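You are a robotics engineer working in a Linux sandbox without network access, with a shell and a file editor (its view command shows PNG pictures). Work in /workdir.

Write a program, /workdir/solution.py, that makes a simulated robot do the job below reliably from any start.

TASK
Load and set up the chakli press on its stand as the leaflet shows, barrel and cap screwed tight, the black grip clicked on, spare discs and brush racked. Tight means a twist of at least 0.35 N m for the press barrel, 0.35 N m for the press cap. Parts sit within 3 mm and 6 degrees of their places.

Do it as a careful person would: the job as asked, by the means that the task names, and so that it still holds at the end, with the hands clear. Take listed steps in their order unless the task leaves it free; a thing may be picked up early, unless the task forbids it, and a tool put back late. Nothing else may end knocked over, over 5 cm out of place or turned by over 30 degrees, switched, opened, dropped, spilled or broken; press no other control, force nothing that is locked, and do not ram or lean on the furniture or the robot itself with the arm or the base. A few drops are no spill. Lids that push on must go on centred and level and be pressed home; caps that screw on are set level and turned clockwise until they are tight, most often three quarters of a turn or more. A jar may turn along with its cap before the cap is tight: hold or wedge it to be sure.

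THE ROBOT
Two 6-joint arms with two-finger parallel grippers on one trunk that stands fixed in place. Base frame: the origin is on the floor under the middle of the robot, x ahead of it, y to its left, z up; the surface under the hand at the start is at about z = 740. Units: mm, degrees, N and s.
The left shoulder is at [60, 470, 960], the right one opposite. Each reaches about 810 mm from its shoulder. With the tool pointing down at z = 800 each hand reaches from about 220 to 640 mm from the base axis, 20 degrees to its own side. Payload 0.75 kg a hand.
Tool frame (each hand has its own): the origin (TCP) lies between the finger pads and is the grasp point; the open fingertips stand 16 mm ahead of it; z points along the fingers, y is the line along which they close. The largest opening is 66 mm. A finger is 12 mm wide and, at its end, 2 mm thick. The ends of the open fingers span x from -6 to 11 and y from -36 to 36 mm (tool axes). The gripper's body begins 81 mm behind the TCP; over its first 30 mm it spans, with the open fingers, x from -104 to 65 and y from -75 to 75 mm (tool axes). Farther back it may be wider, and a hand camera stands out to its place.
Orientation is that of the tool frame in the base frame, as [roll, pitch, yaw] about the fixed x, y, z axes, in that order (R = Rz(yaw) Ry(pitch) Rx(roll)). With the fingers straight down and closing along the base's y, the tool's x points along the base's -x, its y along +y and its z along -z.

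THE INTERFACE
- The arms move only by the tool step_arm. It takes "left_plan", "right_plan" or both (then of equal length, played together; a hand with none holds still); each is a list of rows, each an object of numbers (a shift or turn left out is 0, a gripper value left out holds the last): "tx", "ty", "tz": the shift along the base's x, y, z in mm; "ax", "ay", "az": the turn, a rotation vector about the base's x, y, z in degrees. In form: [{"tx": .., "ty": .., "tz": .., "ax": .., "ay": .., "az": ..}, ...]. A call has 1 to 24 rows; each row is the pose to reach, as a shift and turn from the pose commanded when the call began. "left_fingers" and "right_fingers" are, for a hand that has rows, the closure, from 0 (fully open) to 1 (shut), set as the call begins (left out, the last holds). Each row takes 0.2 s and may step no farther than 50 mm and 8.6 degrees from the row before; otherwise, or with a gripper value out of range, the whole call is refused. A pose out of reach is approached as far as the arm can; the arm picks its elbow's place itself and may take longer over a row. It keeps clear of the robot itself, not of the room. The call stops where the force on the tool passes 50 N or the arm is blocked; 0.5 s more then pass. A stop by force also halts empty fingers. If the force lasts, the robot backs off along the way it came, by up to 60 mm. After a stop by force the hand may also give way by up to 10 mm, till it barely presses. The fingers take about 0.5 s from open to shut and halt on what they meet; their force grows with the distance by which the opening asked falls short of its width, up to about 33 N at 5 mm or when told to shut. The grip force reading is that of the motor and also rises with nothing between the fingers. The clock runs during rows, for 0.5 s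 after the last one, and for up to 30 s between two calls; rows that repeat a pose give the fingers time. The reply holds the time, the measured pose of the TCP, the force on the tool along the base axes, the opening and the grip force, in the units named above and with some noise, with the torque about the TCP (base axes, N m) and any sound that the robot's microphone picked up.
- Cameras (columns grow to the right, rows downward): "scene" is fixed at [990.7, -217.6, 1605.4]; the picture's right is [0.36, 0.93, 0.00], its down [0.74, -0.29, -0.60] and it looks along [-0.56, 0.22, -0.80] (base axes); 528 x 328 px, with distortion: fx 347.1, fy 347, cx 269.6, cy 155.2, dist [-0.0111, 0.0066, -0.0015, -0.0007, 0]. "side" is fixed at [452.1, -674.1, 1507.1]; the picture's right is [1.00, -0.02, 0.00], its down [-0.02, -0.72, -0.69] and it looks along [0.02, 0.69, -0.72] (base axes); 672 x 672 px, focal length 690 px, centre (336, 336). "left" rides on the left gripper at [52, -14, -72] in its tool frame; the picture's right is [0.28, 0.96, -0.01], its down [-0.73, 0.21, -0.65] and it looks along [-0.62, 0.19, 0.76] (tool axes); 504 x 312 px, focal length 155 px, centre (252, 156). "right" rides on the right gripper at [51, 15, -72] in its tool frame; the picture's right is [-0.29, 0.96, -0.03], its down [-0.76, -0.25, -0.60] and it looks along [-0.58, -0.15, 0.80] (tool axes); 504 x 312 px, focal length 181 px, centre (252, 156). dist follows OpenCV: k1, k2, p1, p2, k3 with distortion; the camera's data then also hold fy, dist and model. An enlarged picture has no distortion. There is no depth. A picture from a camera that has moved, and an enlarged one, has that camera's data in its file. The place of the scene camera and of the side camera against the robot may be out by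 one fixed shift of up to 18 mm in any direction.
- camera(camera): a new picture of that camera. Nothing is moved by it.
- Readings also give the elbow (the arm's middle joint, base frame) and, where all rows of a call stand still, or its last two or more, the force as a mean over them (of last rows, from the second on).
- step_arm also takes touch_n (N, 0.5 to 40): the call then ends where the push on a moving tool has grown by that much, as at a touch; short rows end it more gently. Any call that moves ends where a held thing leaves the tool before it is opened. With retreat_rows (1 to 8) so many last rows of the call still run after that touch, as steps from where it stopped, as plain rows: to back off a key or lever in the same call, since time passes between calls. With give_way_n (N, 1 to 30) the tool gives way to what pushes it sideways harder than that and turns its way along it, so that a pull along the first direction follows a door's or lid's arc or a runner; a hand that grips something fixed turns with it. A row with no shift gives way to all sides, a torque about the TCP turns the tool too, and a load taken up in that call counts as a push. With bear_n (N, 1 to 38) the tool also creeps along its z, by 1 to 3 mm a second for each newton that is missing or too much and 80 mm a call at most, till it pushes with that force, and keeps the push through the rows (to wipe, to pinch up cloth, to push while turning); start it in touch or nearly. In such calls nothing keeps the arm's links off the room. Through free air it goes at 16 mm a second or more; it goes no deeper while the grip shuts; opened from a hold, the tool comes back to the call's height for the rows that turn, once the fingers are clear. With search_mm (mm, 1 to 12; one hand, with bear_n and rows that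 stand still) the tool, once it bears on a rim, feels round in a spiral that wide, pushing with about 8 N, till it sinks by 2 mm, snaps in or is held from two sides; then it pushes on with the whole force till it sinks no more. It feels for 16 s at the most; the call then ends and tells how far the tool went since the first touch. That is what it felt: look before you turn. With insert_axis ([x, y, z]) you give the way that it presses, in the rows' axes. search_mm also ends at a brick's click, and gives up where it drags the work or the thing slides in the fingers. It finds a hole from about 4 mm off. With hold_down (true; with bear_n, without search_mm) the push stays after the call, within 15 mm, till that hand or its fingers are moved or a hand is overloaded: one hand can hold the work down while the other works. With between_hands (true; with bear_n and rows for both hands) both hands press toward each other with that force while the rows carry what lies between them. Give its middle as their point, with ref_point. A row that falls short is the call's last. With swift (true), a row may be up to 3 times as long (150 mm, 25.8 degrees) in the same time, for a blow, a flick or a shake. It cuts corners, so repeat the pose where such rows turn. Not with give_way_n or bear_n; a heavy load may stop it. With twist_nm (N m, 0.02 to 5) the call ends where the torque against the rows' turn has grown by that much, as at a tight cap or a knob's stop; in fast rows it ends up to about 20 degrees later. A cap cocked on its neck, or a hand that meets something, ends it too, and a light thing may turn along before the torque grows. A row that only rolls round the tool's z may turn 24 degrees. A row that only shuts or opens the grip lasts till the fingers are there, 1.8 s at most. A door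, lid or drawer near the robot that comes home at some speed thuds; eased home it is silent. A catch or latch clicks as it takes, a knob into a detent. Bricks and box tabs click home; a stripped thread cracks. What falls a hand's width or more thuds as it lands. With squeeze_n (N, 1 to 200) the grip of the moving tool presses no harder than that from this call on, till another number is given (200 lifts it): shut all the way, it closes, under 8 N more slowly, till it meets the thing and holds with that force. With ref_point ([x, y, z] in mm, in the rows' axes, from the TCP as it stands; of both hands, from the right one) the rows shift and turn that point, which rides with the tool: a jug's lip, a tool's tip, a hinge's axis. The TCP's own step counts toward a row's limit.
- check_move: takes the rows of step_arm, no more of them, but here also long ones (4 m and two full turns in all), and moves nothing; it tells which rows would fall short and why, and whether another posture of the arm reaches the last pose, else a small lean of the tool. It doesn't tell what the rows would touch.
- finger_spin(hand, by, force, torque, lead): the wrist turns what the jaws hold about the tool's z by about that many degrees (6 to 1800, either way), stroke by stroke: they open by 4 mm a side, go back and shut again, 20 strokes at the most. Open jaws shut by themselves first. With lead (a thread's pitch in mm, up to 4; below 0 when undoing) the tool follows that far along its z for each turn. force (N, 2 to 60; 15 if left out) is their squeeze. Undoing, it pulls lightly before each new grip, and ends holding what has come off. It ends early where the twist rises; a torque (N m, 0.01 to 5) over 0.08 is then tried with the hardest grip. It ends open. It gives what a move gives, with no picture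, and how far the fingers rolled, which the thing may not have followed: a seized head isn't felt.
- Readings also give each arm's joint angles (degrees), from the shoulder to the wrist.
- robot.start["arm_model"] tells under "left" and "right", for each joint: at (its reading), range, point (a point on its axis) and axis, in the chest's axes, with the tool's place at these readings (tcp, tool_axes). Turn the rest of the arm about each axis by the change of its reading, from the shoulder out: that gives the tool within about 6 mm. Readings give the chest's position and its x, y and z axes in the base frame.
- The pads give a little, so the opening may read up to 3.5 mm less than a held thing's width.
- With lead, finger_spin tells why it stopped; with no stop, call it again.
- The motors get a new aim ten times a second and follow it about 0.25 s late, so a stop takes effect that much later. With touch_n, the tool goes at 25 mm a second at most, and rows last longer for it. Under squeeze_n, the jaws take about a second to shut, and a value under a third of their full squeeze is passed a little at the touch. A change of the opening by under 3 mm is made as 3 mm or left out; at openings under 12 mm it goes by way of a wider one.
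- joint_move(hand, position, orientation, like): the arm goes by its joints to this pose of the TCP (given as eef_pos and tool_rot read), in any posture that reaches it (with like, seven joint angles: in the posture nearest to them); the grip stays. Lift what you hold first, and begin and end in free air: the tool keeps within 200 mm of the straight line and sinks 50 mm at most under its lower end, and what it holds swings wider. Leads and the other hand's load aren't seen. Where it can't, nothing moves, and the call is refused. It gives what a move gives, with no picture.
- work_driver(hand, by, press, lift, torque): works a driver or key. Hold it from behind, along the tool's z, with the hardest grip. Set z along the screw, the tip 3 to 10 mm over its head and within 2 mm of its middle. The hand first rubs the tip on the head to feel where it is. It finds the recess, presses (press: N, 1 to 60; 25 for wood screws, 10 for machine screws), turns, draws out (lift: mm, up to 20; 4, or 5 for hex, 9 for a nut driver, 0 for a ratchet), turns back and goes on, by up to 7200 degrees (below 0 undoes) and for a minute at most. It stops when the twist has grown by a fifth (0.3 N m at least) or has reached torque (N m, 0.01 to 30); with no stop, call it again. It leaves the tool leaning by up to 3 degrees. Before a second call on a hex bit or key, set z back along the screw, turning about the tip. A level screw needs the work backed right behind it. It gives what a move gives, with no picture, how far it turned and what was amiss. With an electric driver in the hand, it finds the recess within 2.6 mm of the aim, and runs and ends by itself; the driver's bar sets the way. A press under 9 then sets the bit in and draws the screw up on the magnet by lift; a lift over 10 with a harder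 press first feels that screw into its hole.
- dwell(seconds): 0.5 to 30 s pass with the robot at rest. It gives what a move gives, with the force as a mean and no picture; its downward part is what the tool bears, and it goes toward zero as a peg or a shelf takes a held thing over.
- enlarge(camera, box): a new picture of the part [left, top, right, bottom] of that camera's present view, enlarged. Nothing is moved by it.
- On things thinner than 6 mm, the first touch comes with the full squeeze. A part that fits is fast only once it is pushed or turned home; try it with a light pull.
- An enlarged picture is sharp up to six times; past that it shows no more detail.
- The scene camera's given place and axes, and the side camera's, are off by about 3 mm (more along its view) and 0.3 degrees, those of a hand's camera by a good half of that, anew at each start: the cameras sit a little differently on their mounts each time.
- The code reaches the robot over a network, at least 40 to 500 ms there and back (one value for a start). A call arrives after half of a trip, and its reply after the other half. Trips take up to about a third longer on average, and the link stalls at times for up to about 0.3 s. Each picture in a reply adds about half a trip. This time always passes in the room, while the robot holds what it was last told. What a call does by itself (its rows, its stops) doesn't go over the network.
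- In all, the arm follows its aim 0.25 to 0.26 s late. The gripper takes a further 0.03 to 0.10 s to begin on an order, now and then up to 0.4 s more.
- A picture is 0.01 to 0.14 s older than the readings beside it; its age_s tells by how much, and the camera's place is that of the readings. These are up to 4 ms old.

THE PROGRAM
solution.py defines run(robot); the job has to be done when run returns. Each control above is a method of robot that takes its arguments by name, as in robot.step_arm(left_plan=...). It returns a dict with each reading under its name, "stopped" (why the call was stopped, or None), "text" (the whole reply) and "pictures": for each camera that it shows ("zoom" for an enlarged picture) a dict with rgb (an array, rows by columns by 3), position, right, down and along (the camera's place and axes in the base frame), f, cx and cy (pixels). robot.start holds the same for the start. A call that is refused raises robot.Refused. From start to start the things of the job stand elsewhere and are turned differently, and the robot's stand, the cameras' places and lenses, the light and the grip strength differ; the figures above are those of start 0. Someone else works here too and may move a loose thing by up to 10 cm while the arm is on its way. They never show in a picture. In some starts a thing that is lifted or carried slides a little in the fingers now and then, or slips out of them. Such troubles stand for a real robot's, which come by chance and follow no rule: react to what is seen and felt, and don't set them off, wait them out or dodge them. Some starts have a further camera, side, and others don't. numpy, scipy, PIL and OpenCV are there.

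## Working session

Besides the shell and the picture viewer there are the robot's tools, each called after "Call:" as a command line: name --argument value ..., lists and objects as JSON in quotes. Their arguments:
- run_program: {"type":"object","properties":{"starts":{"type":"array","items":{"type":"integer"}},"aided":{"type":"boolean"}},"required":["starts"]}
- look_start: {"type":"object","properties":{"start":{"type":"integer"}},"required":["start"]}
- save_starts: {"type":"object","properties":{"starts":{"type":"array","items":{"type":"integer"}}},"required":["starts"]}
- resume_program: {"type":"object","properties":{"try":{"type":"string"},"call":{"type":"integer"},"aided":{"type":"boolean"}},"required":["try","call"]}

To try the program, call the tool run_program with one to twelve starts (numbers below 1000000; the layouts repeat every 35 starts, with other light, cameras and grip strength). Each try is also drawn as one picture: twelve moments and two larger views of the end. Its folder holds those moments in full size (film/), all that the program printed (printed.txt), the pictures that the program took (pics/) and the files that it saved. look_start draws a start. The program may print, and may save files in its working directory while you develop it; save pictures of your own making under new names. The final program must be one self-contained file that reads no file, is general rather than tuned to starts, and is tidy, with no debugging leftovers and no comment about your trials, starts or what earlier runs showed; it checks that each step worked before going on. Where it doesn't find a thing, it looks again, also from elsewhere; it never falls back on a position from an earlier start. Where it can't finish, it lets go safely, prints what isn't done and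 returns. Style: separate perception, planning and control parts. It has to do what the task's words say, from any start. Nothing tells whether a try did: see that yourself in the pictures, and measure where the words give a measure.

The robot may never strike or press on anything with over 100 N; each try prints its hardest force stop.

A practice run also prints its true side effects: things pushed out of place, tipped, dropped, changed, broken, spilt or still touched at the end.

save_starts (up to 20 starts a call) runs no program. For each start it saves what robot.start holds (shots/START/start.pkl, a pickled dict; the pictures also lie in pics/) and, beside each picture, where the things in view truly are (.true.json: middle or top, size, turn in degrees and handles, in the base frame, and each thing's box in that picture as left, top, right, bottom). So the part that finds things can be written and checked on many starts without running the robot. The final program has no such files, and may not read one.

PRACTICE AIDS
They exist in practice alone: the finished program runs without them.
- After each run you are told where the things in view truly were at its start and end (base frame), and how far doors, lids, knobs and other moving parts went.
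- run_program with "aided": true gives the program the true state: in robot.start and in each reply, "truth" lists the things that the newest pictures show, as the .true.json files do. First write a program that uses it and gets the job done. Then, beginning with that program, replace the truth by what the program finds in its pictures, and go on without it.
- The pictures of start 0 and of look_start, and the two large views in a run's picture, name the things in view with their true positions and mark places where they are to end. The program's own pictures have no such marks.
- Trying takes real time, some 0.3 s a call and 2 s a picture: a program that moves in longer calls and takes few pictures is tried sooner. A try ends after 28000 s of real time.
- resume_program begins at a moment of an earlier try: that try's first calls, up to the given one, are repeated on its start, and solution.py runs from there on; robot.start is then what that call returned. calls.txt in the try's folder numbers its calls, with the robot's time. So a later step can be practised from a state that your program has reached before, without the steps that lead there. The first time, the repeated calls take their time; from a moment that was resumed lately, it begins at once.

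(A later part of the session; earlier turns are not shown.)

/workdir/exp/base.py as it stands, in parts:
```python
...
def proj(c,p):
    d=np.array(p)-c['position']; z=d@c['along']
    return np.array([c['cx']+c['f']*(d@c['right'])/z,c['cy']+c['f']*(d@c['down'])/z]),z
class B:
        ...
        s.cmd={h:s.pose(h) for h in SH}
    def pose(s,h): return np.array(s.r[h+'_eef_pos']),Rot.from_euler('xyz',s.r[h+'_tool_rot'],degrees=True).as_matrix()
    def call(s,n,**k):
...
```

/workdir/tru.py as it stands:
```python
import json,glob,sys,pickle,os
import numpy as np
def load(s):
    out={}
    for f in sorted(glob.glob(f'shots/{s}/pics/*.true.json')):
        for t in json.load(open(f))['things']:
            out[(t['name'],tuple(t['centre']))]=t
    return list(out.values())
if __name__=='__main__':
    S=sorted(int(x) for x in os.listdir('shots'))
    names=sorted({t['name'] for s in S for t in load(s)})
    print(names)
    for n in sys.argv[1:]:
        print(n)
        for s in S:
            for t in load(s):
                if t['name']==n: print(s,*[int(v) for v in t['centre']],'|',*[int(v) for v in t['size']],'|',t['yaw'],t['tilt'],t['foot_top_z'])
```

View /workdir/v/a.jpg

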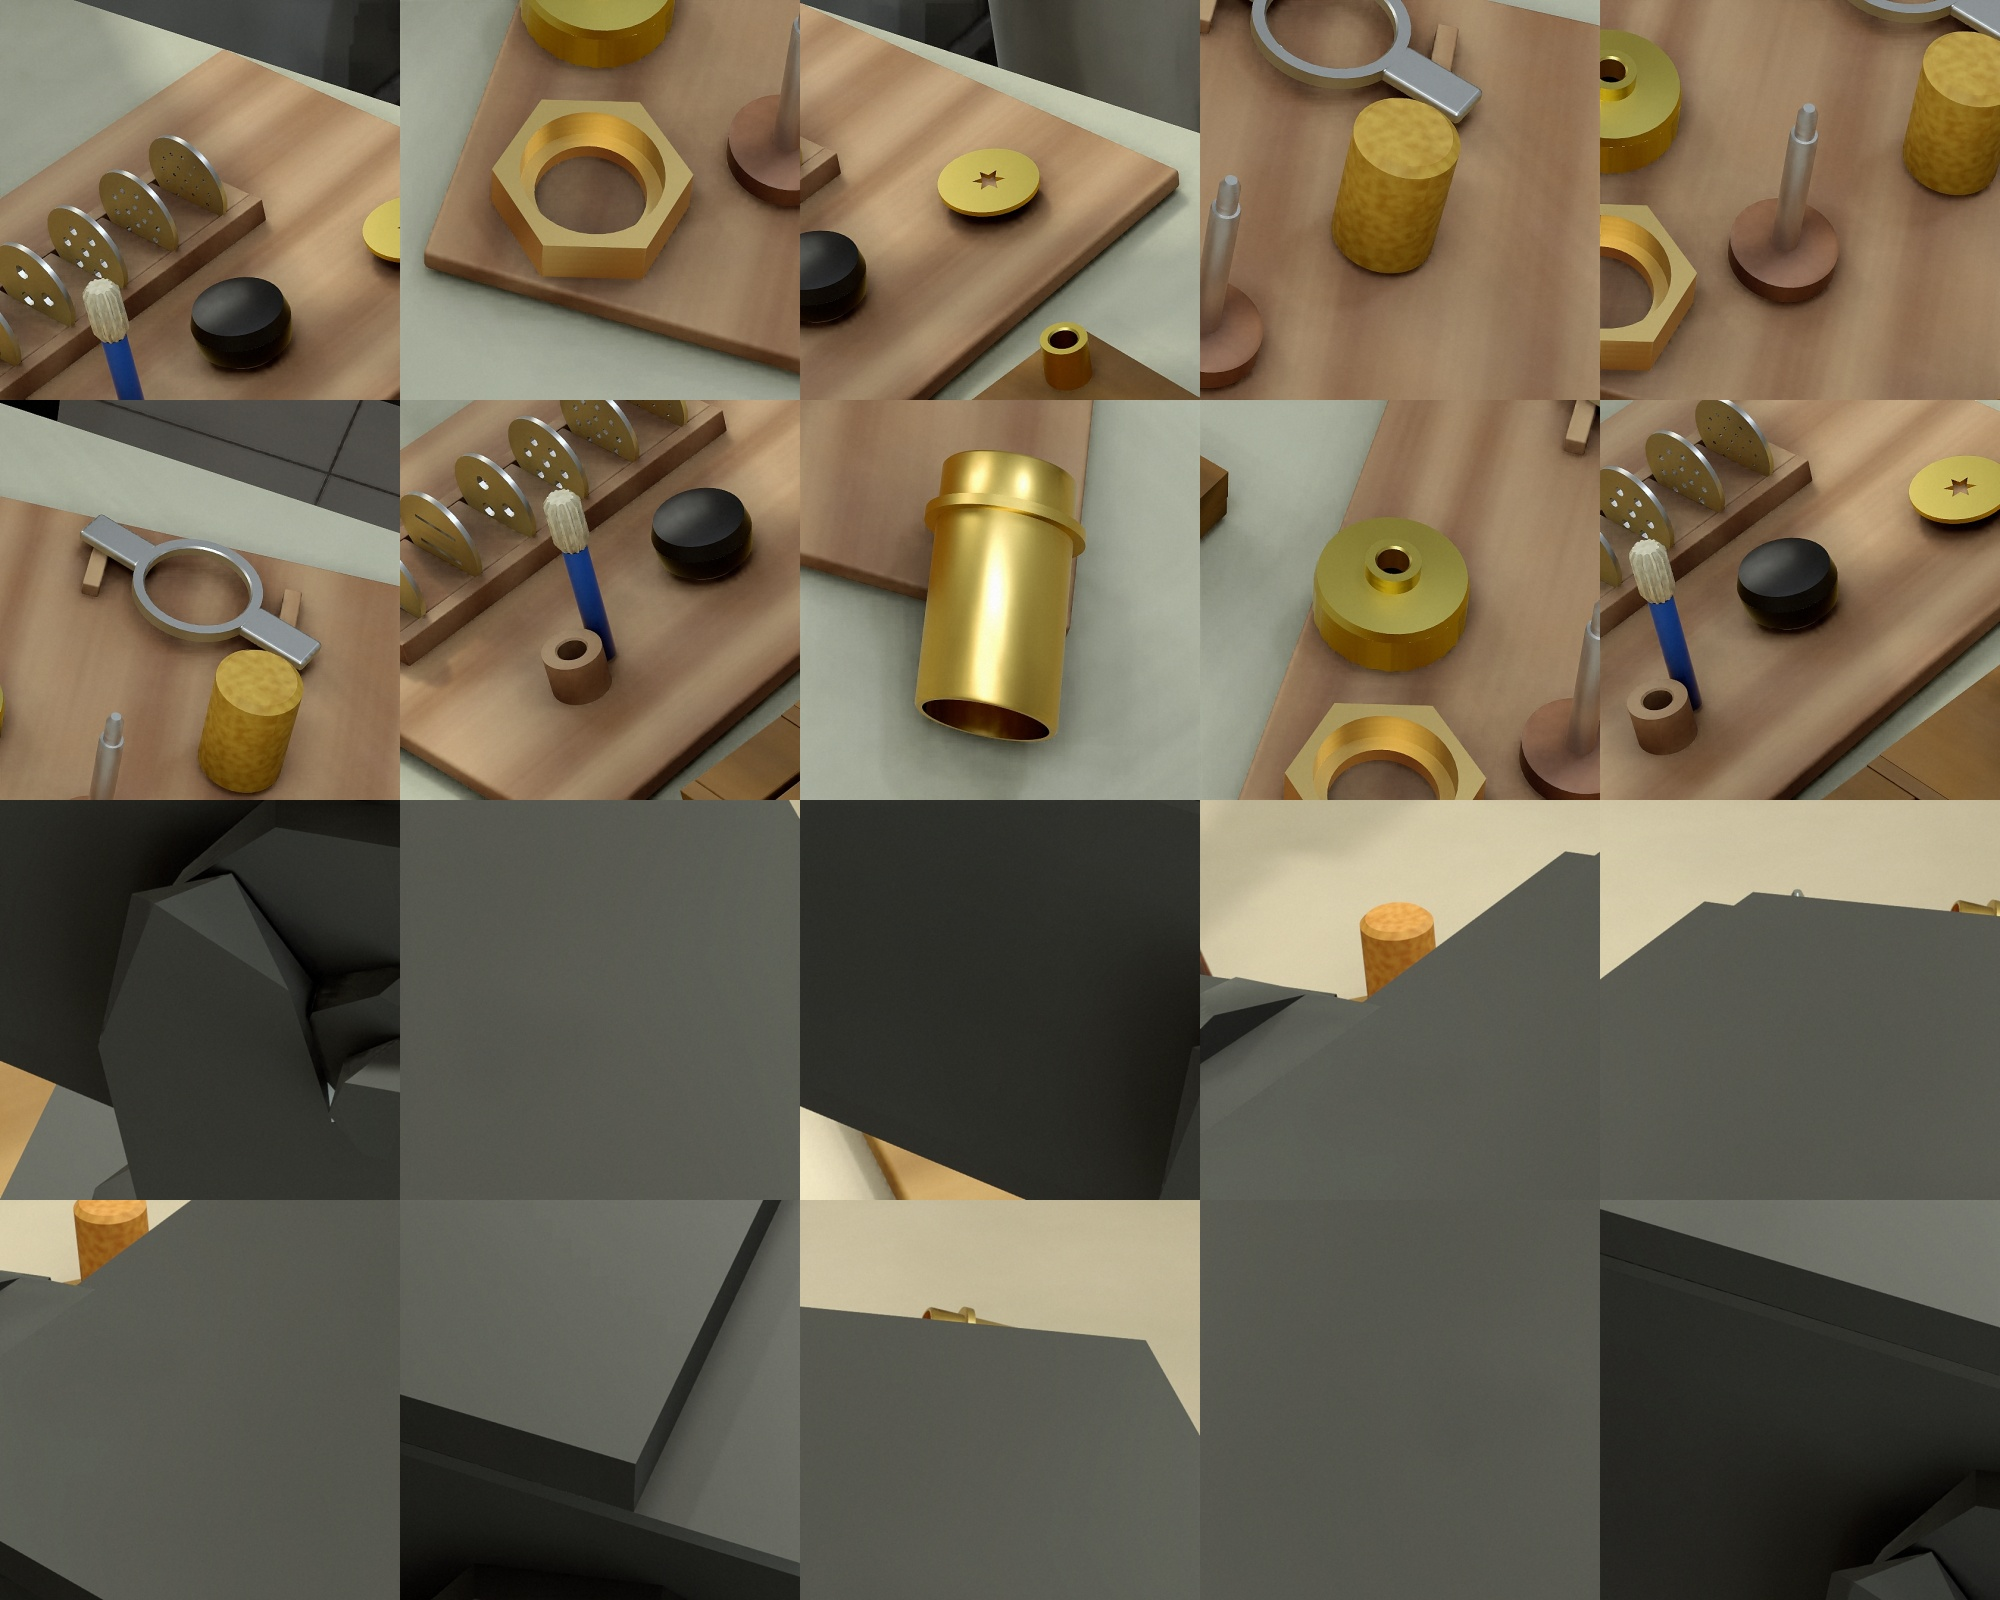

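View /workdir/v/b.jpg

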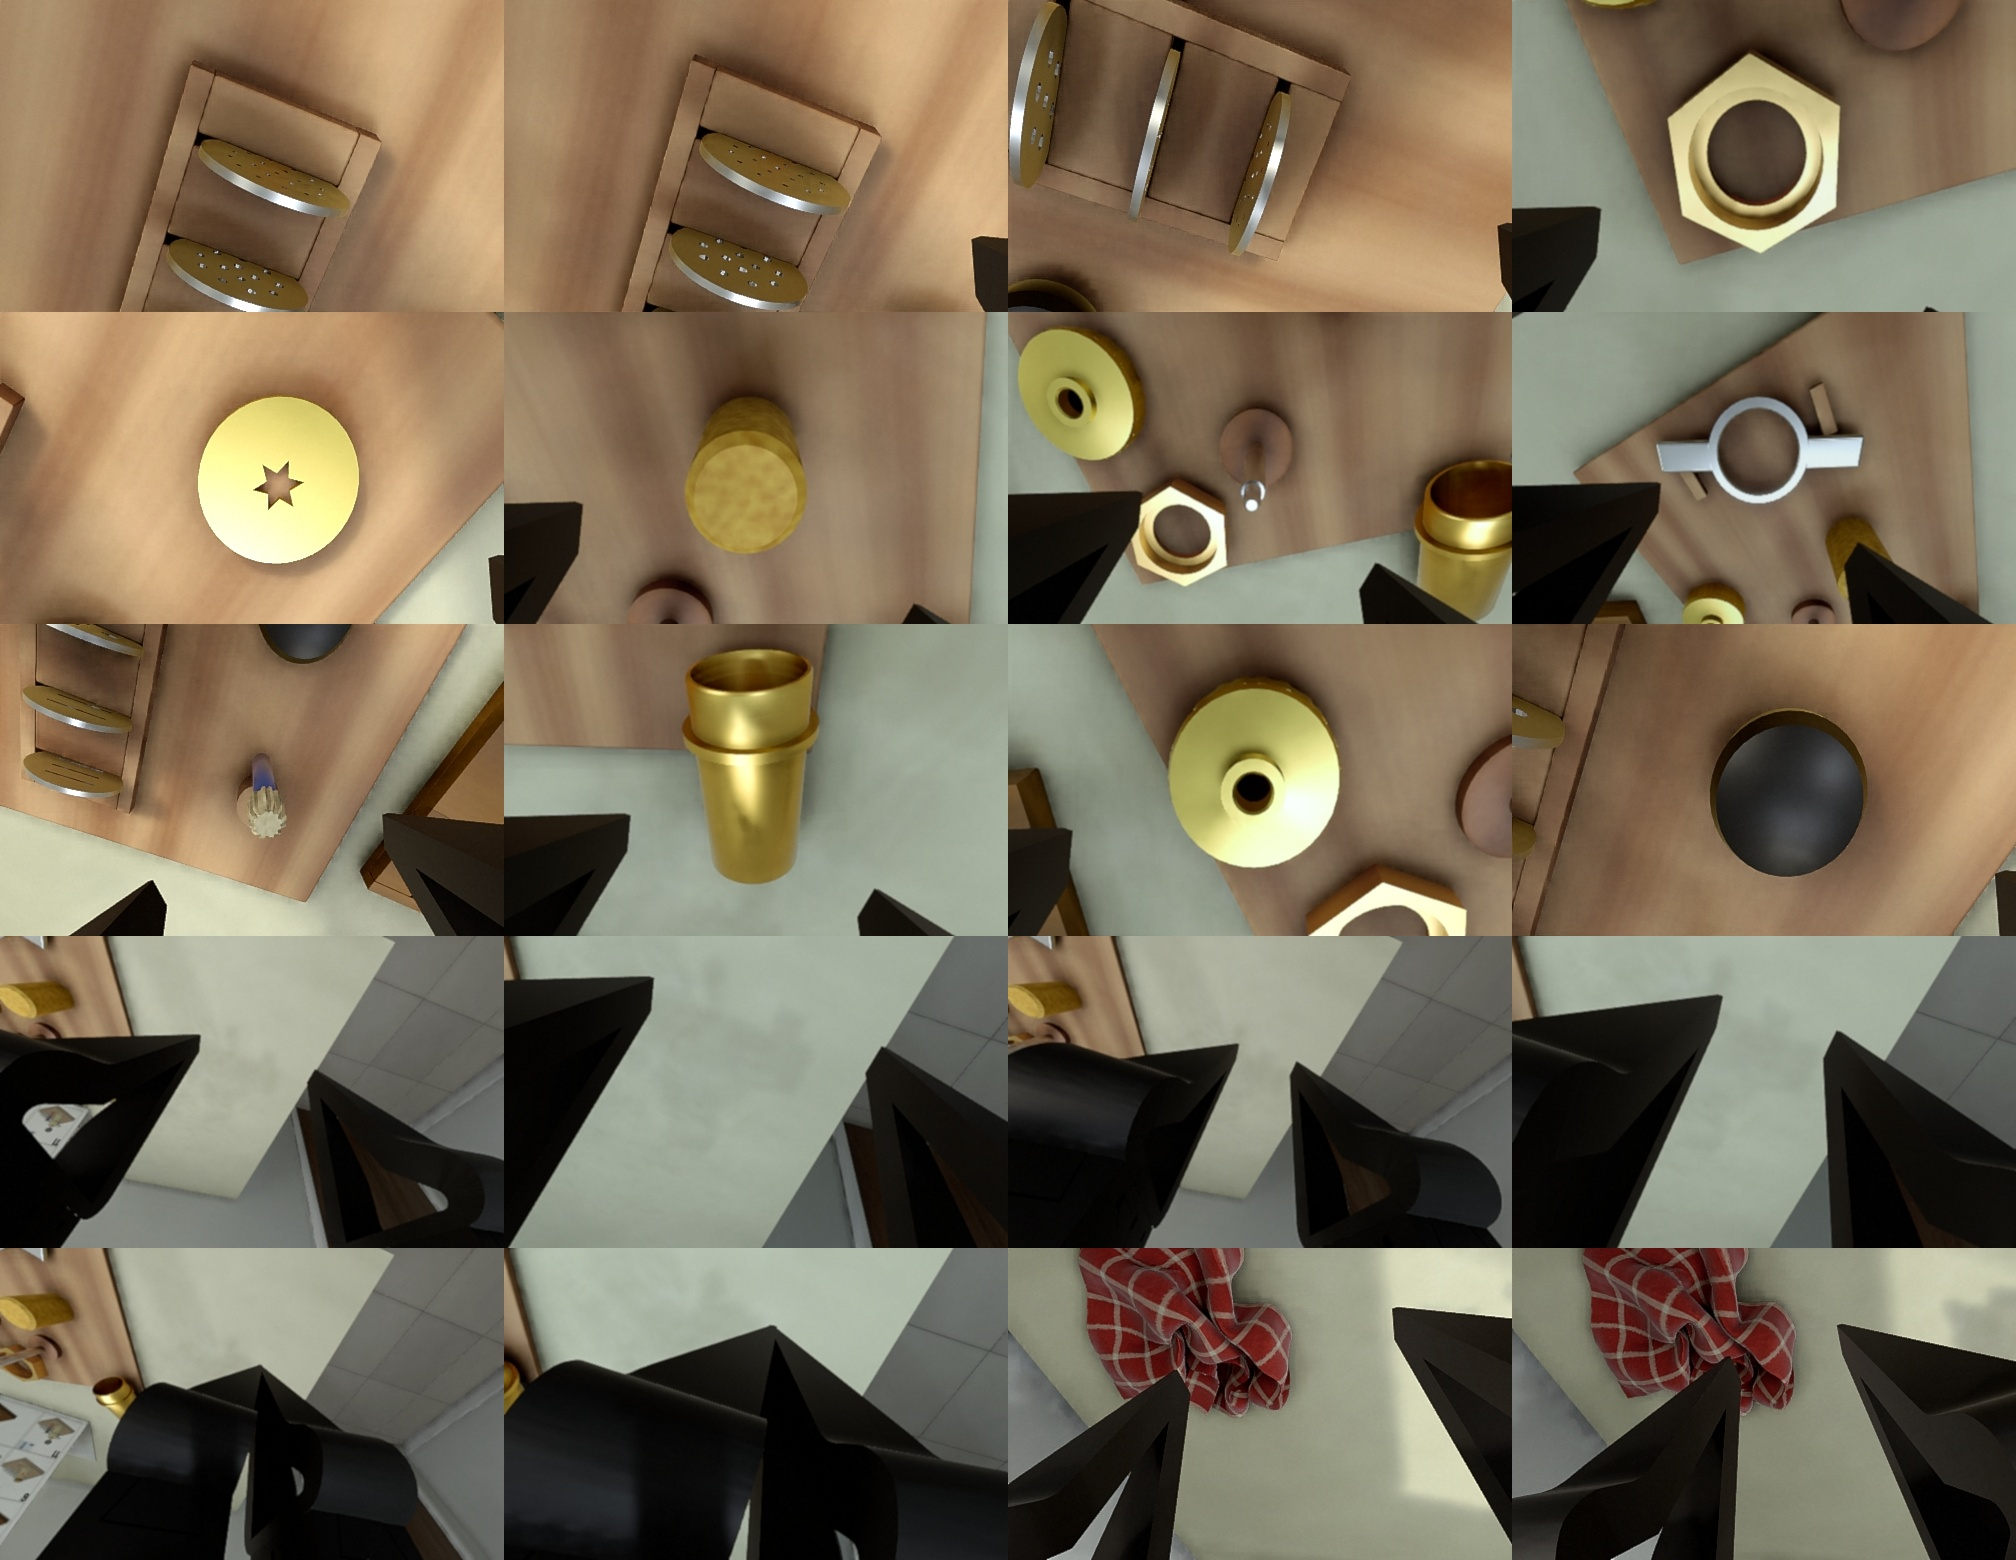

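```bash
cd /workdir; cat > src/a_head.py <<'E'
"""Load and set up a chakli press on its stand with a two-armed robot.

Parts of this file: geometry, part models, perception, planning, control, and the job itself.
Units are mm, degrees, N and s. A pose is a 4 x 4 matrix.
"""
import itertools
from dataclasses import dataclass, field

import cv2
import numpy as np
from scipy.spatial import ConvexHull


# ============================================================================ geometry

X, Y, Z = np.eye(3)


def unit(v):
    v = np.asarray(v, float)
    return v / (np.linalg.norm(v, axis=-1, keepdims=True) + 1e-12)


def length(v):
    return float(np.linalg.norm(v))


def wrap(angle, period=360.0):
    return (angle + period / 2) % period - period / 2


def heading(v):
    return float(np.degrees(np.arctan2(v[1], v[0])))


def angle_between(a, b):
    return float(np.degrees(np.arccos(np.clip(unit(a) @ unit(b), -1, 1))))


def shift(v):
    pose = np.eye(4)
    pose[:3, 3] = v
    return pose


def turn(rotvec, about=None):
    """The pose that turns by a rotation vector, about the origin or a given point."""
    pose = np.eye(4)
    pose[:3, :3] = cv2.Rodrigues(np.radians(np.asarray(rotvec, float)))[0]
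    if about is not None:
        pose[:3, 3] = about - pose[:3, :3] @ about
    return pose


def rotvec_of(pose):
    m = pose[:3, :3]
    sine = np.array([m[2, 1] - m[1, 2], m[0, 2] - m[2, 0], m[1, 0] - m[0, 1]]) / 2
    cosine = (np.trace(m) - 1) / 2
    if cosine < -0.99:
        return np.degrees(cv2.Rodrigues(np.ascontiguousarray(m))[0].ravel())
    return unit(sine) * np.degrees(np.arctan2(length(sine), cosine))


def swing(a, b):
    """The rotation vector of the shortest turn from direction a to direction b."""
    return unit(np.cross(a, b)) * angle_between(a, b)


def motion(six):
    """The pose for three shifts and a rotation vector."""
    pose = turn(six[3:6])
    pose[:3, 3] = six[:3]
    return pose


def nudged(pose, six):
    """A pose shifted, and turned about its own origin, along the outer axes."""
    return shift(six[:3]) @ turn(six[3:6], pose[:3, 3]) @ pose


def difference(to, start):
    """The six numbers by which `nudged` takes one pose to another."""
    return np.r_[to[:3, 3] - start[:3, 3], rotvec_of(to[:3, :3] @ start[:3, :3].T)]


def inverse(pose):
    return np.linalg.inv(pose)


def carry(pose, points):
    return np.asarray(points, float) @ pose[:3, :3].T + pose[:3, 3]


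def frame(origin, y_axis, z_axis):
    """The pose with the given z axis, and its y axis as near as can be to the given one."""
    z = unit(z_axis)
    x = unit(np.cross(y_axis, z))
    pose = shift(origin)
    pose[:3, :3] = np.c_[x, np.cross(z, x), z]
    return pose


def polygon(radius, z, corners=24, phase=0.0, centre=(0, 0)):
    a = np.radians(phase) + np.arange(corners) * 2 * np.pi / corners
    return np.c_[centre[0] + radius * np.cos(a), centre[1] + radius * np.sin(a), np.full(corners, float(z))]


def rectangle(x0, x1, y0, y1, z):
    return np.array([[x0, y0, z], [x1, y0, z], [x1, y1, z], [x0, y1, z]], float)


class Hull:
    """A convex solid, as the planes that bound it."""

    def __init__(self, *points):
        planes = ConvexHull(np.vstack(points)).equations
        planes = planes[np.unique(planes.round(3) + 0.0, axis=0, return_index=True)[1]].astype(np.float32)
        self.normals, self.offsets = planes[:, :3], planes[:, 3:]

    def distance(self, points):
        """How far points are outside, at the least; below zero inside."""
        return (self.normals @ points.T.astype(np.float32) + self.offsets).max(axis=0)

    def crossing(self, points, rays, grow):
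        """How far along each ray it enters and leaves the solid."""
        height = self.normals @ points.T + (self.offsets - np.float32(grow))
        slope = self.normals @ rays.T + np.float32(1e-9)
        at = -height / slope
        return np.where(slope < 0, at, 0).max(axis=0), np.where(slope > 0, at, 1e9).min(axis=0)


class Shape:
    """A part's model: its sharp edges, its round walls and the solids that hide what is behind them."""

    def __init__(self, spacing=2.5):
        self.spacing = spacing
        self.creases = np.zeros((0, 9))     # point, tangent, direction of the darker side (or zero)
        self.walls = np.zeros((0, 6))       # axis x, axis y, z, radius, slope, 1 if dark
        self.solids = []                    # (hull, hole or None)

    def line(self, a, b, dark=(0, 0, 0)):
        a, b = np.asarray(a, float), np.asarray(b, float)
        n = max(1, round(length(b - a) / self.spacing))
        points = a + (np.arange(n)[:, None] + 0.5) / n * (b - a)
        self.creases = np.r_[self.creases, np.c_[points, np.tile(np.r_[unit(b - a), dark], (n, 1))]]
        return self

    def loop(self, corners, dark=False):
        for a, b in zip(corners, np.roll(corners, -1, axis=0)):
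            self.line(a, b, np.cross(Z, unit(b - a)) * dark)
        return self

    def circle(self, radius, z, centre=(0, 0), dark=False):
        out = polygon(1, 0, max(14, round(2 * np.pi * radius / self.spacing)))
        self.creases = np.r_[self.creases, np.c_[out * radius + [*centre, z], np.cross(Z, out), -out * dark]]
        return self

    def prism(self, base, height, hole=None):
        top = base + Z * height
        self.loop(base).loop(top)
        for a, b in zip(base, top):
            self.line(a, b)
        self.solids.append((Hull(base, top), hole))
        return self

    def lathe(self, profile, bore=0.0, centre=(0, 0), dark=False):
        """A convex turned piece from (radius, z) pairs, with a bore right through it."""
        for radius, z in profile:
            self.circle(radius, z, centre)
        for (r0, z0), (r1, z1) in zip(profile, profile[1:]):
            n = round((z1 - z0) / self.spacing * 1.3)
            for t in (np.arange(n) + 0.5) / max(n, 1):
                wall = [*centre, z0 + t * (z1 - z0), r0 + t * (r1 - r0), (r1 - r0) / (z1 - z0), dark]
                self.walls = np.r_[self.walls, [wall]]
        hole = drilling(bore, profile[0][1] - 1, profile[-1][1] + 1, centre) if bore else None
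        self.solids.append((Hull(*[polygon(r, z, centre=centre) for r, z in profile]), hole))
        return self

    def hides(self, points, eye, grow=-0.12):
        """Which points lie behind this shape, seen from the eye."""
        rays = unit(eye - points).astype(np.float32)
        far = np.linalg.norm(eye - points, axis=1)
        points = points.astype(np.float32)
        hidden = np.zeros(len(points), bool)
        for hull, hole in self.solids:
            enter, leave = hull.crossing(points, rays, grow)
            hit = np.flatnonzero((leave > enter) & (enter < far))
            if hole is not None and len(hit):
                hole_enter, hole_leave = hole.crossing(points[hit], rays[hit], -grow)
                hit = hit[(hole_enter > enter[hit] + 1e-3) | (hole_leave < leave[hit] - 1e-3)]
            hidden[hit] = True
        return hidden

    def outline(self, eye):
        """The edges that show from the eye: rows of point, tangent and darker side."""
        rows = [self.creases]
        if len(self.walls):
            x, y, z, radius, slope, dark = self.walls.T
            away = np.hypot(eye[0] - x, eye[1] - y) + 1e-9
            cosine = (radius + slope * (eye[2] - z)) / away
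            for side in (1, -1):
                a = np.arctan2(eye[1] - y, eye[0] - x) + side * np.arccos(np.clip(cosine, -1, 1))
                c, s = np.cos(a), np.sin(a)
                wall = np.stack([x + radius * c, y + radius * s, z, slope * c, slope * s, 1 + 0 * a,
                                 -c * dark, -s * dark, 0 * a], axis=1)
                rows.append(wall[np.abs(cosine) < 0.98])
        rows = np.vstack(rows)
        return rows[~self.hides(rows[:, :3], eye)]

    def distance(self, points):
        """How far points are from the shape, its holes filled."""
        return np.min([hull.distance(points) for hull, _ in self.solids], axis=0)


def drilling(radius, z0, z1, centre=(0, 0)):
    return Hull(polygon(radius * 1.009, z0, centre=centre), polygon(radius * 1.009, z1 + 4, centre=centre))
E
cat > src/c_edges.py <<'E'


# ============================================================================ perception: edges

class View:
    """A picture with its pinhole camera and its edge map."""

    def __init__(self, picture):
        self.rgb = np.ascontiguousarray(picture["rgb"], np.uint8)
        self.f = float(picture["f"])
        self.centre = np.array([picture["cx"], picture["cy"]], float) - 0.5
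        self.size = np.array(self.rgb.shape[1::-1])
        self.pose = frame(picture["position"], picture["down"], picture["along"])
        self.blockers = []      # (shape, pose in the camera's frame, margin) of what stands in the way
        self._edges = None

    def project(self, points):
        """Pixels of points given in the camera's frame."""
        return self.centre + self.f * points[..., :2] / np.maximum(points[..., 2:], 1.0)

    def contains(self, pixels, margin=2):
        return ((pixels > margin) & (pixels < self.size - 1 - margin)).all(axis=-1)

    @property
    def edges(self):
        if self._edges is None:
            self._edges = edge_map(self.rgb)
        return self._edges

    def clear(self, points, blockers=()):
        """Which points (camera frame) nothing hides."""
        seen = np.ones(len(points), bool)
        for shape, pose, margin in [*self.blockers, *blockers]:
            if seen.any():
                back = inverse(pose)
                seen[seen] = ~shape.hides(carry(back, points[seen]), back[:3, 3], margin)
        return seen


def edge_map(rgb, blur=0.8):
    """Per pixel: the colour gradient squared as a complex number, and the brightness gradient."""
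    colour = cv2.GaussianBlur(cv2.cvtColor(rgb.astype(np.float32), cv2.COLOR_RGB2YCrCb), (0, 0), blur)
    gain = 18 / (cv2.GaussianBlur(colour[..., 0], (0, 0), 3) + 45)
    weights = np.float32([1, 1.6, 1.6])
    gx = cv2.Sobel(colour, -1, 1, 0) * weights * gain[..., None]
    gy = cv2.Sobel(colour, -1, 0, 1) * weights * gain[..., None]
    total = np.ones((1, 3), np.float32)
    return cv2.merge([cv2.transform(gx * gx - gy * gy, total), cv2.transform(2 * gx * gy, total),
                      gx[..., 0], gy[..., 0]])


def edge_belief(power):
    """From 0 for grain to 1 for a plain edge."""
    power = np.maximum(power, 0)
    return power / (power + 9.0)


class Contour:
    """A shape's visible edges in one view, for a pose in the camera's frame."""

    def __init__(self, view, shape, pose, blockers=()):
        self.view = view
        rows = shape.outline(inverse(pose)[:3, 3])
        self.total = len(rows)
        points = carry(pose, rows[:, :3])
        pixels = view.project(points)
        along = view.project(points + 0.1 * rows[:, 3:6] @ pose[:3, :3].T) - pixels
        keep = view.contains(pixels) & (points[:, 2] > 15)
        keep &= np.linalg.norm(along, axis=1) * points[:, 2] > 0.025 * view.f
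        keep[keep] = view.clear(points[keep], blockers)
        self.points, self.pixels, self.along = rows[keep, :3], pixels[keep], unit(along[keep])
        self.normals = self.along[:, ::-1] * [1, -1]
        darker = view.project(points[keep] + 0.1 * rows[keep, 6:] @ pose[:3, :3].T) - self.pixels
        self.dark = np.sign((darker * self.normals).sum(axis=1)) * rows[keep, 6:].any(axis=1)
        self.px_per_mm = view.f / np.median(points[keep, 2]) if keep.any() else 1.0

    def __len__(self):
        return len(self.points)

    def power(self, spots):
        """The edge power across each sample at its own row of pixel spots."""
        e = cv2.remap(self.view.edges, spots.astype(np.float32), None, cv2.INTER_LINEAR)
        nx, ny = self.normals.T[..., None].astype(np.float32)
        power = e[..., 0] * (nx * nx - ny * ny) + e[..., 1] * (2 * nx * ny)
        power = np.maximum(2 * power - np.hypot(e[..., 0], e[..., 1]), 0)
        return power * ((e[..., 2] * nx + e[..., 3] * ny) * self.dark[:, None] <= 0)

    def profile(self, reach):
        steps = np.arange(-reach, reach + 1)
        spots = self.pixels[:, None] + steps[:, None] * self.normals[:, None]
        return np.mean([np.sqrt(self.power(spots + side * self.along[:, None])) for side in (-1.5, 0, 1.5)], axis=0)

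    def candidates(self, reach, count=4):
        """The strongest edges across each sample: their offsets in pixels and their beliefs."""
        strength = self.profile(reach + 1)
        before, at, after = strength[:, :-2], strength[:, 1:-1], strength[:, 2:]
        halo = cv2.dilate(strength, np.ones((1, 7), np.uint8))[:, 1:-1] * 0.3
        peaks = np.where((at > before) & (at >= after) & (at > halo), at, 0)
        best = np.argsort(-peaks, axis=1)[:, :count]
        fine = np.clip(0.5 * (after - before) / np.maximum(2 * at - before - after, 1e-6), -0.5, 0.5)
        return best - reach + np.take_along_axis(fine, best, 1), edge_belief(np.take_along_axis(peaks, best, 1) ** 2)

    def support(self, tolerance=0.3):
        """For each sample, how well the picture bears it out, from 0 to 1."""
        if not len(self):
            return np.zeros(0)
        sigma = max(0.9, tolerance * self.px_per_mm)
        offsets, beliefs = self.candidates(int(2 * sigma + 1), 2)
        return (beliefs * np.exp(-0.5 * (offsets / sigma) ** 2)).max(axis=1)


@dataclass
class Sight:
    """A shape in a view; `place` gives its pose in the camera's frame for the unknowns of a fit."""
    view: View
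    shape: Shape
    place: object
    blockers: list = field(default_factory=list)

    def contour(self, unknowns):
        return Contour(self.view, self.shape, self.place(unknowns), self.blockers)


@dataclass
class Fit:
    unknowns: np.ndarray
    covariance: np.ndarray
    scores: np.ndarray      # per sight
    counts: np.ndarray

    @property
    def score(self):
        return float(self.scores @ self.counts / (self.counts.sum() + 4))


def fit_edges(sights, sigmas, reaches, start=None):
    """Find the unknowns (zero-mean, with these spreads) that lay the shapes' edges on the pictures' edges.

    `reaches` tells, round by round, how many mm to either side of an edge are searched.
    """
    sigmas = np.asarray(sigmas, float)
    x = np.zeros(len(sigmas)) if start is None else np.array(start, float)
    free = np.flatnonzero(sigmas > 0)
    prior = np.diag(sigmas[free] ** -2.0)
    information = prior
    for reach in reaches:
        rows = [row for row in (edge_equations(s, x, free, sigmas, reach) for s in sights) if row]
        if not rows:
            break
        slopes, offsets, beliefs, wide, narrow = (np.concatenate(column) for column in zip(*rows))
        step = np.zeros(len(free))
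        for blend in (0, 0.15, 0.3, 0.45, 0.6, 0.75, 0.9, 1, 1):
            sigma = wide ** (1 - blend) * narrow ** blend
            miss = offsets - (slopes @ step)[:, None]
            weights = beliefs * np.exp(-0.5 * (miss / sigma[:, None]) ** 2)
            weights /= (weights.sum(axis=1, keepdims=True) + 0.25) * (2 * sigma[:, None]) ** 2
            information = prior + slopes.T @ (slopes * weights.sum(axis=1)[:, None])
            step = np.linalg.solve(information, slopes.T @ (weights * offsets).sum(axis=1) - prior @ x[free])
        x[free] += step
    covariance = np.zeros((len(x), len(x)))
    covariance[np.ix_(free, free)] = np.linalg.inv(information)
    supports = [sight.contour(x).support() for sight in sights]
    return Fit(x, covariance, np.array([s.mean() if len(s) else 0.0 for s in supports]),
               np.array([len(s) for s in supports]))


def edge_equations(sight, x, free, sigmas, reach):
    """How each edge sample moves with the unknowns, and where the picture offers edges for it."""
    contour = sight.contour(x)
    if len(contour) < 6:
        return None
    slopes = np.zeros((len(contour), len(free)))
    for column, i in enumerate(free):
        probe = x.copy()
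        probe[i] += 0.01 * sigmas[i]
        moved = sight.view.project(carry(sight.place(probe), contour.points)) - contour.pixels
        slopes[:, column] = (moved * contour.normals).sum(axis=1) / (0.01 * sigmas[i])
    pixels = int(np.clip(reach * contour.px_per_mm, 3, 60))
    offsets, beliefs = contour.candidates(pixels)
    narrow = max(0.6, 0.15 * contour.px_per_mm, pixels / 12)
    return slopes, offsets, beliefs, np.full(len(contour), max(pixels / 2, narrow)), np.full(len(contour), narrow)


def likely_shifts(contour, reach, count):
    """The pixel shifts, up to `reach` mm, at which a contour best matches its picture."""
    cell = max(1, int(reach * contour.px_per_mm / 14))
    n = int(reach * contour.px_per_mm / cell) + 1
    maps = orientation_maps(contour.view, cell)
    padded = np.pad(maps, ((0, 0), (n, n + 1), (n, n + 1)))
    windows = np.lib.stride_tricks.sliding_window_view(padded, (2 * n + 1, 2 * n + 1), axis=(1, 2))
    column, row = (contour.pixels / cell).astype(int).T
    scores = windows[orientation_bin(contour.normals), row, column].mean(axis=0)
    return [(np.array([c, r]) - n) * cell for _, r, c in summits(scores, 2, count)]


ORIENTATIONS = 12


def orientation_bin(normals):
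    return np.round(np.arctan2(normals[..., 1], normals[..., 0]) * ORIENTATIONS / np.pi).astype(int) % ORIENTATIONS


def orientation_maps(view, cell):
    """For each edge direction, the belief in such an edge near each cell of pixels."""
    cache = view.__dict__.setdefault("maps", {})
    if cell not in cache:
        real, imaginary = (cv2.GaussianBlur(view.edges[..., i], (0, 0), 0.8) for i in (0, 1))
        size = np.hypot(real, imaginary) + 1e-6
        belief = edge_belief(size) * np.minimum(1, 2 * size / cv2.dilate(size, np.ones((5, 5), np.uint8)))
        real, imaginary = real / size, imaginary / size
        maps = []
        for a in np.arange(ORIENTATIONS, dtype=np.float32) * np.float32(2 * np.pi / ORIENTATIONS):
            match = belief * np.maximum(3 * (real * np.cos(a) + imaginary * np.sin(a)) - 2, 0)
            match = cv2.dilate(match, np.ones((cell, cell), np.uint8))[cell // 2::cell, cell // 2::cell]
            maps.append(cv2.GaussianBlur(match, (0, 0), 0.7))
        cache[cell] = np.array(maps)
    return cache[cell]


def summits(scores, apart, count):
    """The highest local maxima of a map, as (score, row, column)."""
    scores = np.ascontiguousarray(scores, np.float32)
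    rows, columns = np.nonzero(scores >= cv2.dilate(scores, np.ones((2 * apart + 1,) * 2, np.uint8)))
    order = np.argsort(-scores[rows, columns])[:count]
    return [(float(scores[rows[i], columns[i]]), rows[i], columns[i]) for i in order]
E
cat > dev.py <<'E'
import os
os.environ['OPENBLAS_NUM_THREADS']='1'
import glob,pickle,json,time
for _f in sorted(glob.glob('/workdir/src/[a-y]_*.py')): exec(compile(open(_f).read(),_f,'exec'))
np.set_printoptions(precision=2,suppress=True,linewidth=170)
from scipy.spatial.transform import Rotation as Rot
def rpose(r,h):
    P=shift(r[h+'_eef_pos']); P[:3,:3]=Rot.from_euler('xyz',r[h+'_tool_rot'],degrees=True).as_matrix(); return P
def draw(view,contours,sc=1,text=''):
    im=cv2.resize(view.rgb,None,fx=sc,fy=sc,interpolation=cv2.INTER_CUBIC)
    for c in contours:
        for u,s in zip(c.pixels,c.support()):
            cv2.circle(im,tuple((((u+.5)*sc-.5)*16).astype(int)),12,(0,255,0) if s>.4 else (255,0,255),-1,cv2.LINE_AA,4)
    cv2.putText(im,text,(3,14),0,.45,(0,255,255),1)
    return im
def sheet(ims,cols,name='v/a.jpg',size=None):
    if size: ims=[cv2.resize(i,None,fx=min(size[0]/i.shape[1],size[1]/i.shape[0]),fy=min(size[0]/i.shape[1],size[1]/i.shape[0]),interpolation=cv2.INTER_AREA) for i in ims]
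    h=max(i.shape[0] for i in ims);w=max(i.shape[1] for i in ims)
    M=np.zeros((h*((len(ims)+cols-1)//cols),w*cols,3),np.uint8)
    for k,i in enumerate(ims): M[h*(k//cols):h*(k//cols)+i.shape[0],w*(k%cols):w*(k%cols)+i.shape[1]]=i
    cv2.imwrite('/workdir/'+name,M[...,::-1],[1,90])
def S(s): return np.diag([s,s,s,1.])
E
cat > exp/f1.py <<'E'
import sys; sys.path.insert(0,'/workdir')
from dev import *
from tru import load
names='top sx pitch sw y0 y1 hx hy hr hd kx ky kr kh kb'.split()
g0=np.array([24,0,28,1.8,24,68,0,-30,29.5,8,80,-52,9.7,22,6.8])
def stand(g):
    top,sx,pitch,sw,y0,y1,hx,hy,hr,hd,kx,ky,kr,kh,kb=g
    s=Shape(4.13)
    hexa=lambda z:polygon(hr/np.cos(np.pi/6),z,6,30,(hx,hy))
    s.prism(rectangle(-100,100,-75,75,-top),top,Hull(hexa(-hd),hexa(5)))
    s.loop(hexa(0),True).loop(hexa(-hd))
    for i in range(6):
        x=sx+pitch*(i-2.5); s.loop(rectangle(x-sw,x+sw,y0,y1,0),True)
    s.lathe([(kr,0),(kr,kh)],5.5,(kx,ky)).circle(kb,kh,(kx,ky))
    return s
def locate(v,sh,P,sig,reach,n=5):
    c=Contour(v,sh,inverse(v.pose)@P); best=None
    if len(c)<20: return None
    for d in likely_shifts(c,reach,n):
        x=np.r_[v.pose[:3,:2]@d/c.px_per_mm,0,0,0]
        f=fit_edges([Sight(v,sh,lambda x:inverse(v.pose)@nudged(P,x))],sig,[9,5,3,1.5],x)
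        if best is None or f.score>best.score: best=f
    return best
if __name__=='__main__':
    sh=stand(g0); out=[];ims=[]
    for run in sys.argv[1:]:
        L=pickle.load(open(f'runs/{run}/log.pkl','rb'))
        t=[t for t in L[0][2]['truth'] if t['name']=='press stand'][0]; s=(t['size'][0]+t['size'][1])/350
        P=shift([*t['centre'][:2],t['centre'][2]+1*s])@turn(Z*t['yaw'])@S(s)
        for n,k,r in L:
            if 'left_eef_pos' in r: last=r
            if 'touch_n' in k: break
            if n!='enlarge': continue
            v=View(r['pictures']['zoom']); t0=time.time()
            f=locate(v,sh,P,[30]*3+[6]*3,30)
            if f is None: continue
            out.append((run,k['camera'],r['pictures']['zoom'],{a:b for a,b in last.items() if a!='pictures'},P,inverse(v.pose)@nudged(P,f.unknowns),f.score))
            print(run,k['camera'],f.unknowns,round(f.score,2),f.counts,round(time.time()-t0,2)) if run.endswith('12') else 0
            ims.append(draw(v,[Contour(v,sh,out[-1][5])]))
    pickle.dump(out,open('exp/standfits.pkl','wb'))
    print(np.array([o[-1] for o in out]))
    sheet(ims[2:50:4],4)
E
python3 exp/f1.py 005_start3 005_start12 005_start29
```

```text
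005_start12 scene [-7.26  3.14  7.64  0.21  0.34 -0.13] 0.9 [531] 0.11
005_start12 side [ 0.43  6.48 13.81  0.15 -0.07 -0.17] 0.78 [500] 0.14
005_start12 right [ 0.2  -2.81  4.46 -0.84  0.44 -0.43] 0.86 [424] 0.08
005_start12 right [ 0.23 -1.59  4.12 -0.63  0.34 -0.25] 0.82 [410] 0.08
005_start12 right [ 0.26 -0.86  4.24 -0.68  0.31 -0.18] 0.77 [407] 0.07
005_start12 right [ 0.14  0.1   4.22 -0.9   0.21 -0.17] 0.8 [370] 0.1
005_start12 right [-0.43  0.69  4.47 -0.7   0.02 -0.24] 0.78 [323] 0.08
005_start12 right [ 0.31 -0.35  4.21 -0.7   0.36 -0.2 ] 0.73 [412] 0.08
005_start12 right [-0.47 -0.85  4.18 -0.61  0.4  -0.22] 0.67 [360] 0.07
005_start12 right [-1.   -0.31  4.64 -0.39  0.35 -0.21] 0.8 [353] 0.07
005_start12 right [ 0.04 -0.32  4.23 -0.72  0.37 -0.18] 0.73 [412] 0.07
005_start12 right [-0.02  1.13  3.18 -0.6   0.46 -0.01] 0.76 [392] 0.07
005_start12 right [ 1.37  1.92  2.91 -0.4   0.14 -0.1 ] 0.76 [438] 0.08
005_start12 right [-0.88  1.6   2.78 -0.43  0.45  0.33] 0.73 [489] 0.08
005_start12 right [ 0.95  0.24  4.33 -0.43  0.25 -0.25] 0.73 [391] 0.07
005_start12 right [ 0.47 -1.15  3.5  -0.65  0.29 -0.08] 0.7 [483] 0.09
005_start12 right [ 0.57 -1.23  4.74 -0.46  0.14 -0.12] 0.72 [471] 0.09
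005_start12 right [ 0.51 -1.31  2.43 -0.47  0.56  0.01] 0.65 [497] 0.12
005_start12 right [ 0.48 -1.3   2.44 -0.5   0.53  0.01] 0.65 [497] 0.11
005_start12 left [ 4.69  0.28 -0.33  0.89 -2.13 -1.95] 0.84 [407] 0.1
005_start12 left [ 2.67 -0.24 -0.27  1.05 -2.25 -2.32] 0.79 [385] 0.08
005_start12 left [ 1.29 -0.8  -0.47  0.96 -2.2  -2.49] 0.73 [363] 0.08
005_start12 left [-0.33 -2.34 -0.48  0.79 -2.07 -2.63] 0.71 [406] 0.09
005_start12 left [ 0.84 -3.45 -0.34  0.8  -2.04 -2.65] 0.67 [366] 0.08
005_start12 left [ 0.78 -1.   -0.04  0.89 -2.15 -2.58] 0.69 [371] 0.09
005_start12 left [ 2.6  -0.74 -0.37  0.65 -1.93 -2.48] 0.72 [389] 0.07
005_start12 left [ 3.18 -2.21 -0.26  0.68 -2.06 -2.55] 0.74 [366] 0.08
005_start12 left [ 0.16 -1.09 -0.21  0.86 -2.1  -2.63] 0.66 [370] 0.07
005_start12 left [-2.16 -3.35  0.    1.1  -2.33 -3.29] 0.71 [344] 0.06
005_start12 left [ -6.08 -13.3   -1.11   1.91  -3.13  -1.83] 0.53 [420] 0.06
005_start12 left [-1.95 -6.03  1.85  0.96 -2.03 -3.29] 0.7 [407] 0.07
005_start12 left [-1.03 -2.35 -1.05  0.82 -2.25 -3.07] 0.78 [448] 0.07
005_start12 left [-0.08 -3.05  1.3   0.74 -1.94 -2.93] 0.76 [478] 0.07
005_start12 left [ 2.79 -4.92  3.23  0.56 -2.34 -2.61] 0.64 [478] 0.08
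005_start12 left [-2.36  0.96 -2.3   0.98 -1.77 -2.9 ] 0.74 [487] 0.05
005_start12 left [-2.35  0.97 -2.29  0.97 -1.77 -2.9 ] 0.74 [487] 0.05
[0.89 0.81 0.8  0.74 0.71 0.72 0.68 0.7  0.68 0.79 0.69 0.65 0.73 0.73 0.85 0.67 0.73 0.72 0.71 0.83 0.81 0.78 0.75 0.76 0.76 0.77 0.77 0.74 0.74 0.71 0.72 0.78 0.78
 0.64 0.63 0.63 0.9  0.78 0.86 0.82 0.77 0.8  0.78 0.73 0.67 0.8  0.73 0.76 0.76 0.73 0.73 0.7  0.72 0.65 0.65 0.84 0.79 0.73 0.71 0.67 0.69 0.72 0.74 0.66 0.71 0.53
 0.7  0.78 0.76 0.64 0.74 0.74 0.9  0.84 0.82 0.78 0.76 0.74 0.8  0.69 0.8  0.77 0.7  0.65 0.65 0.68 0.67 0.56 0.66 0.56 0.56 0.86 0.79 0.75 0.72 0.8  0.75 0.75 0.84
 0.74 0.49 0.64 0.76 0.83 0.77 0.7  0.72 0.72]
```

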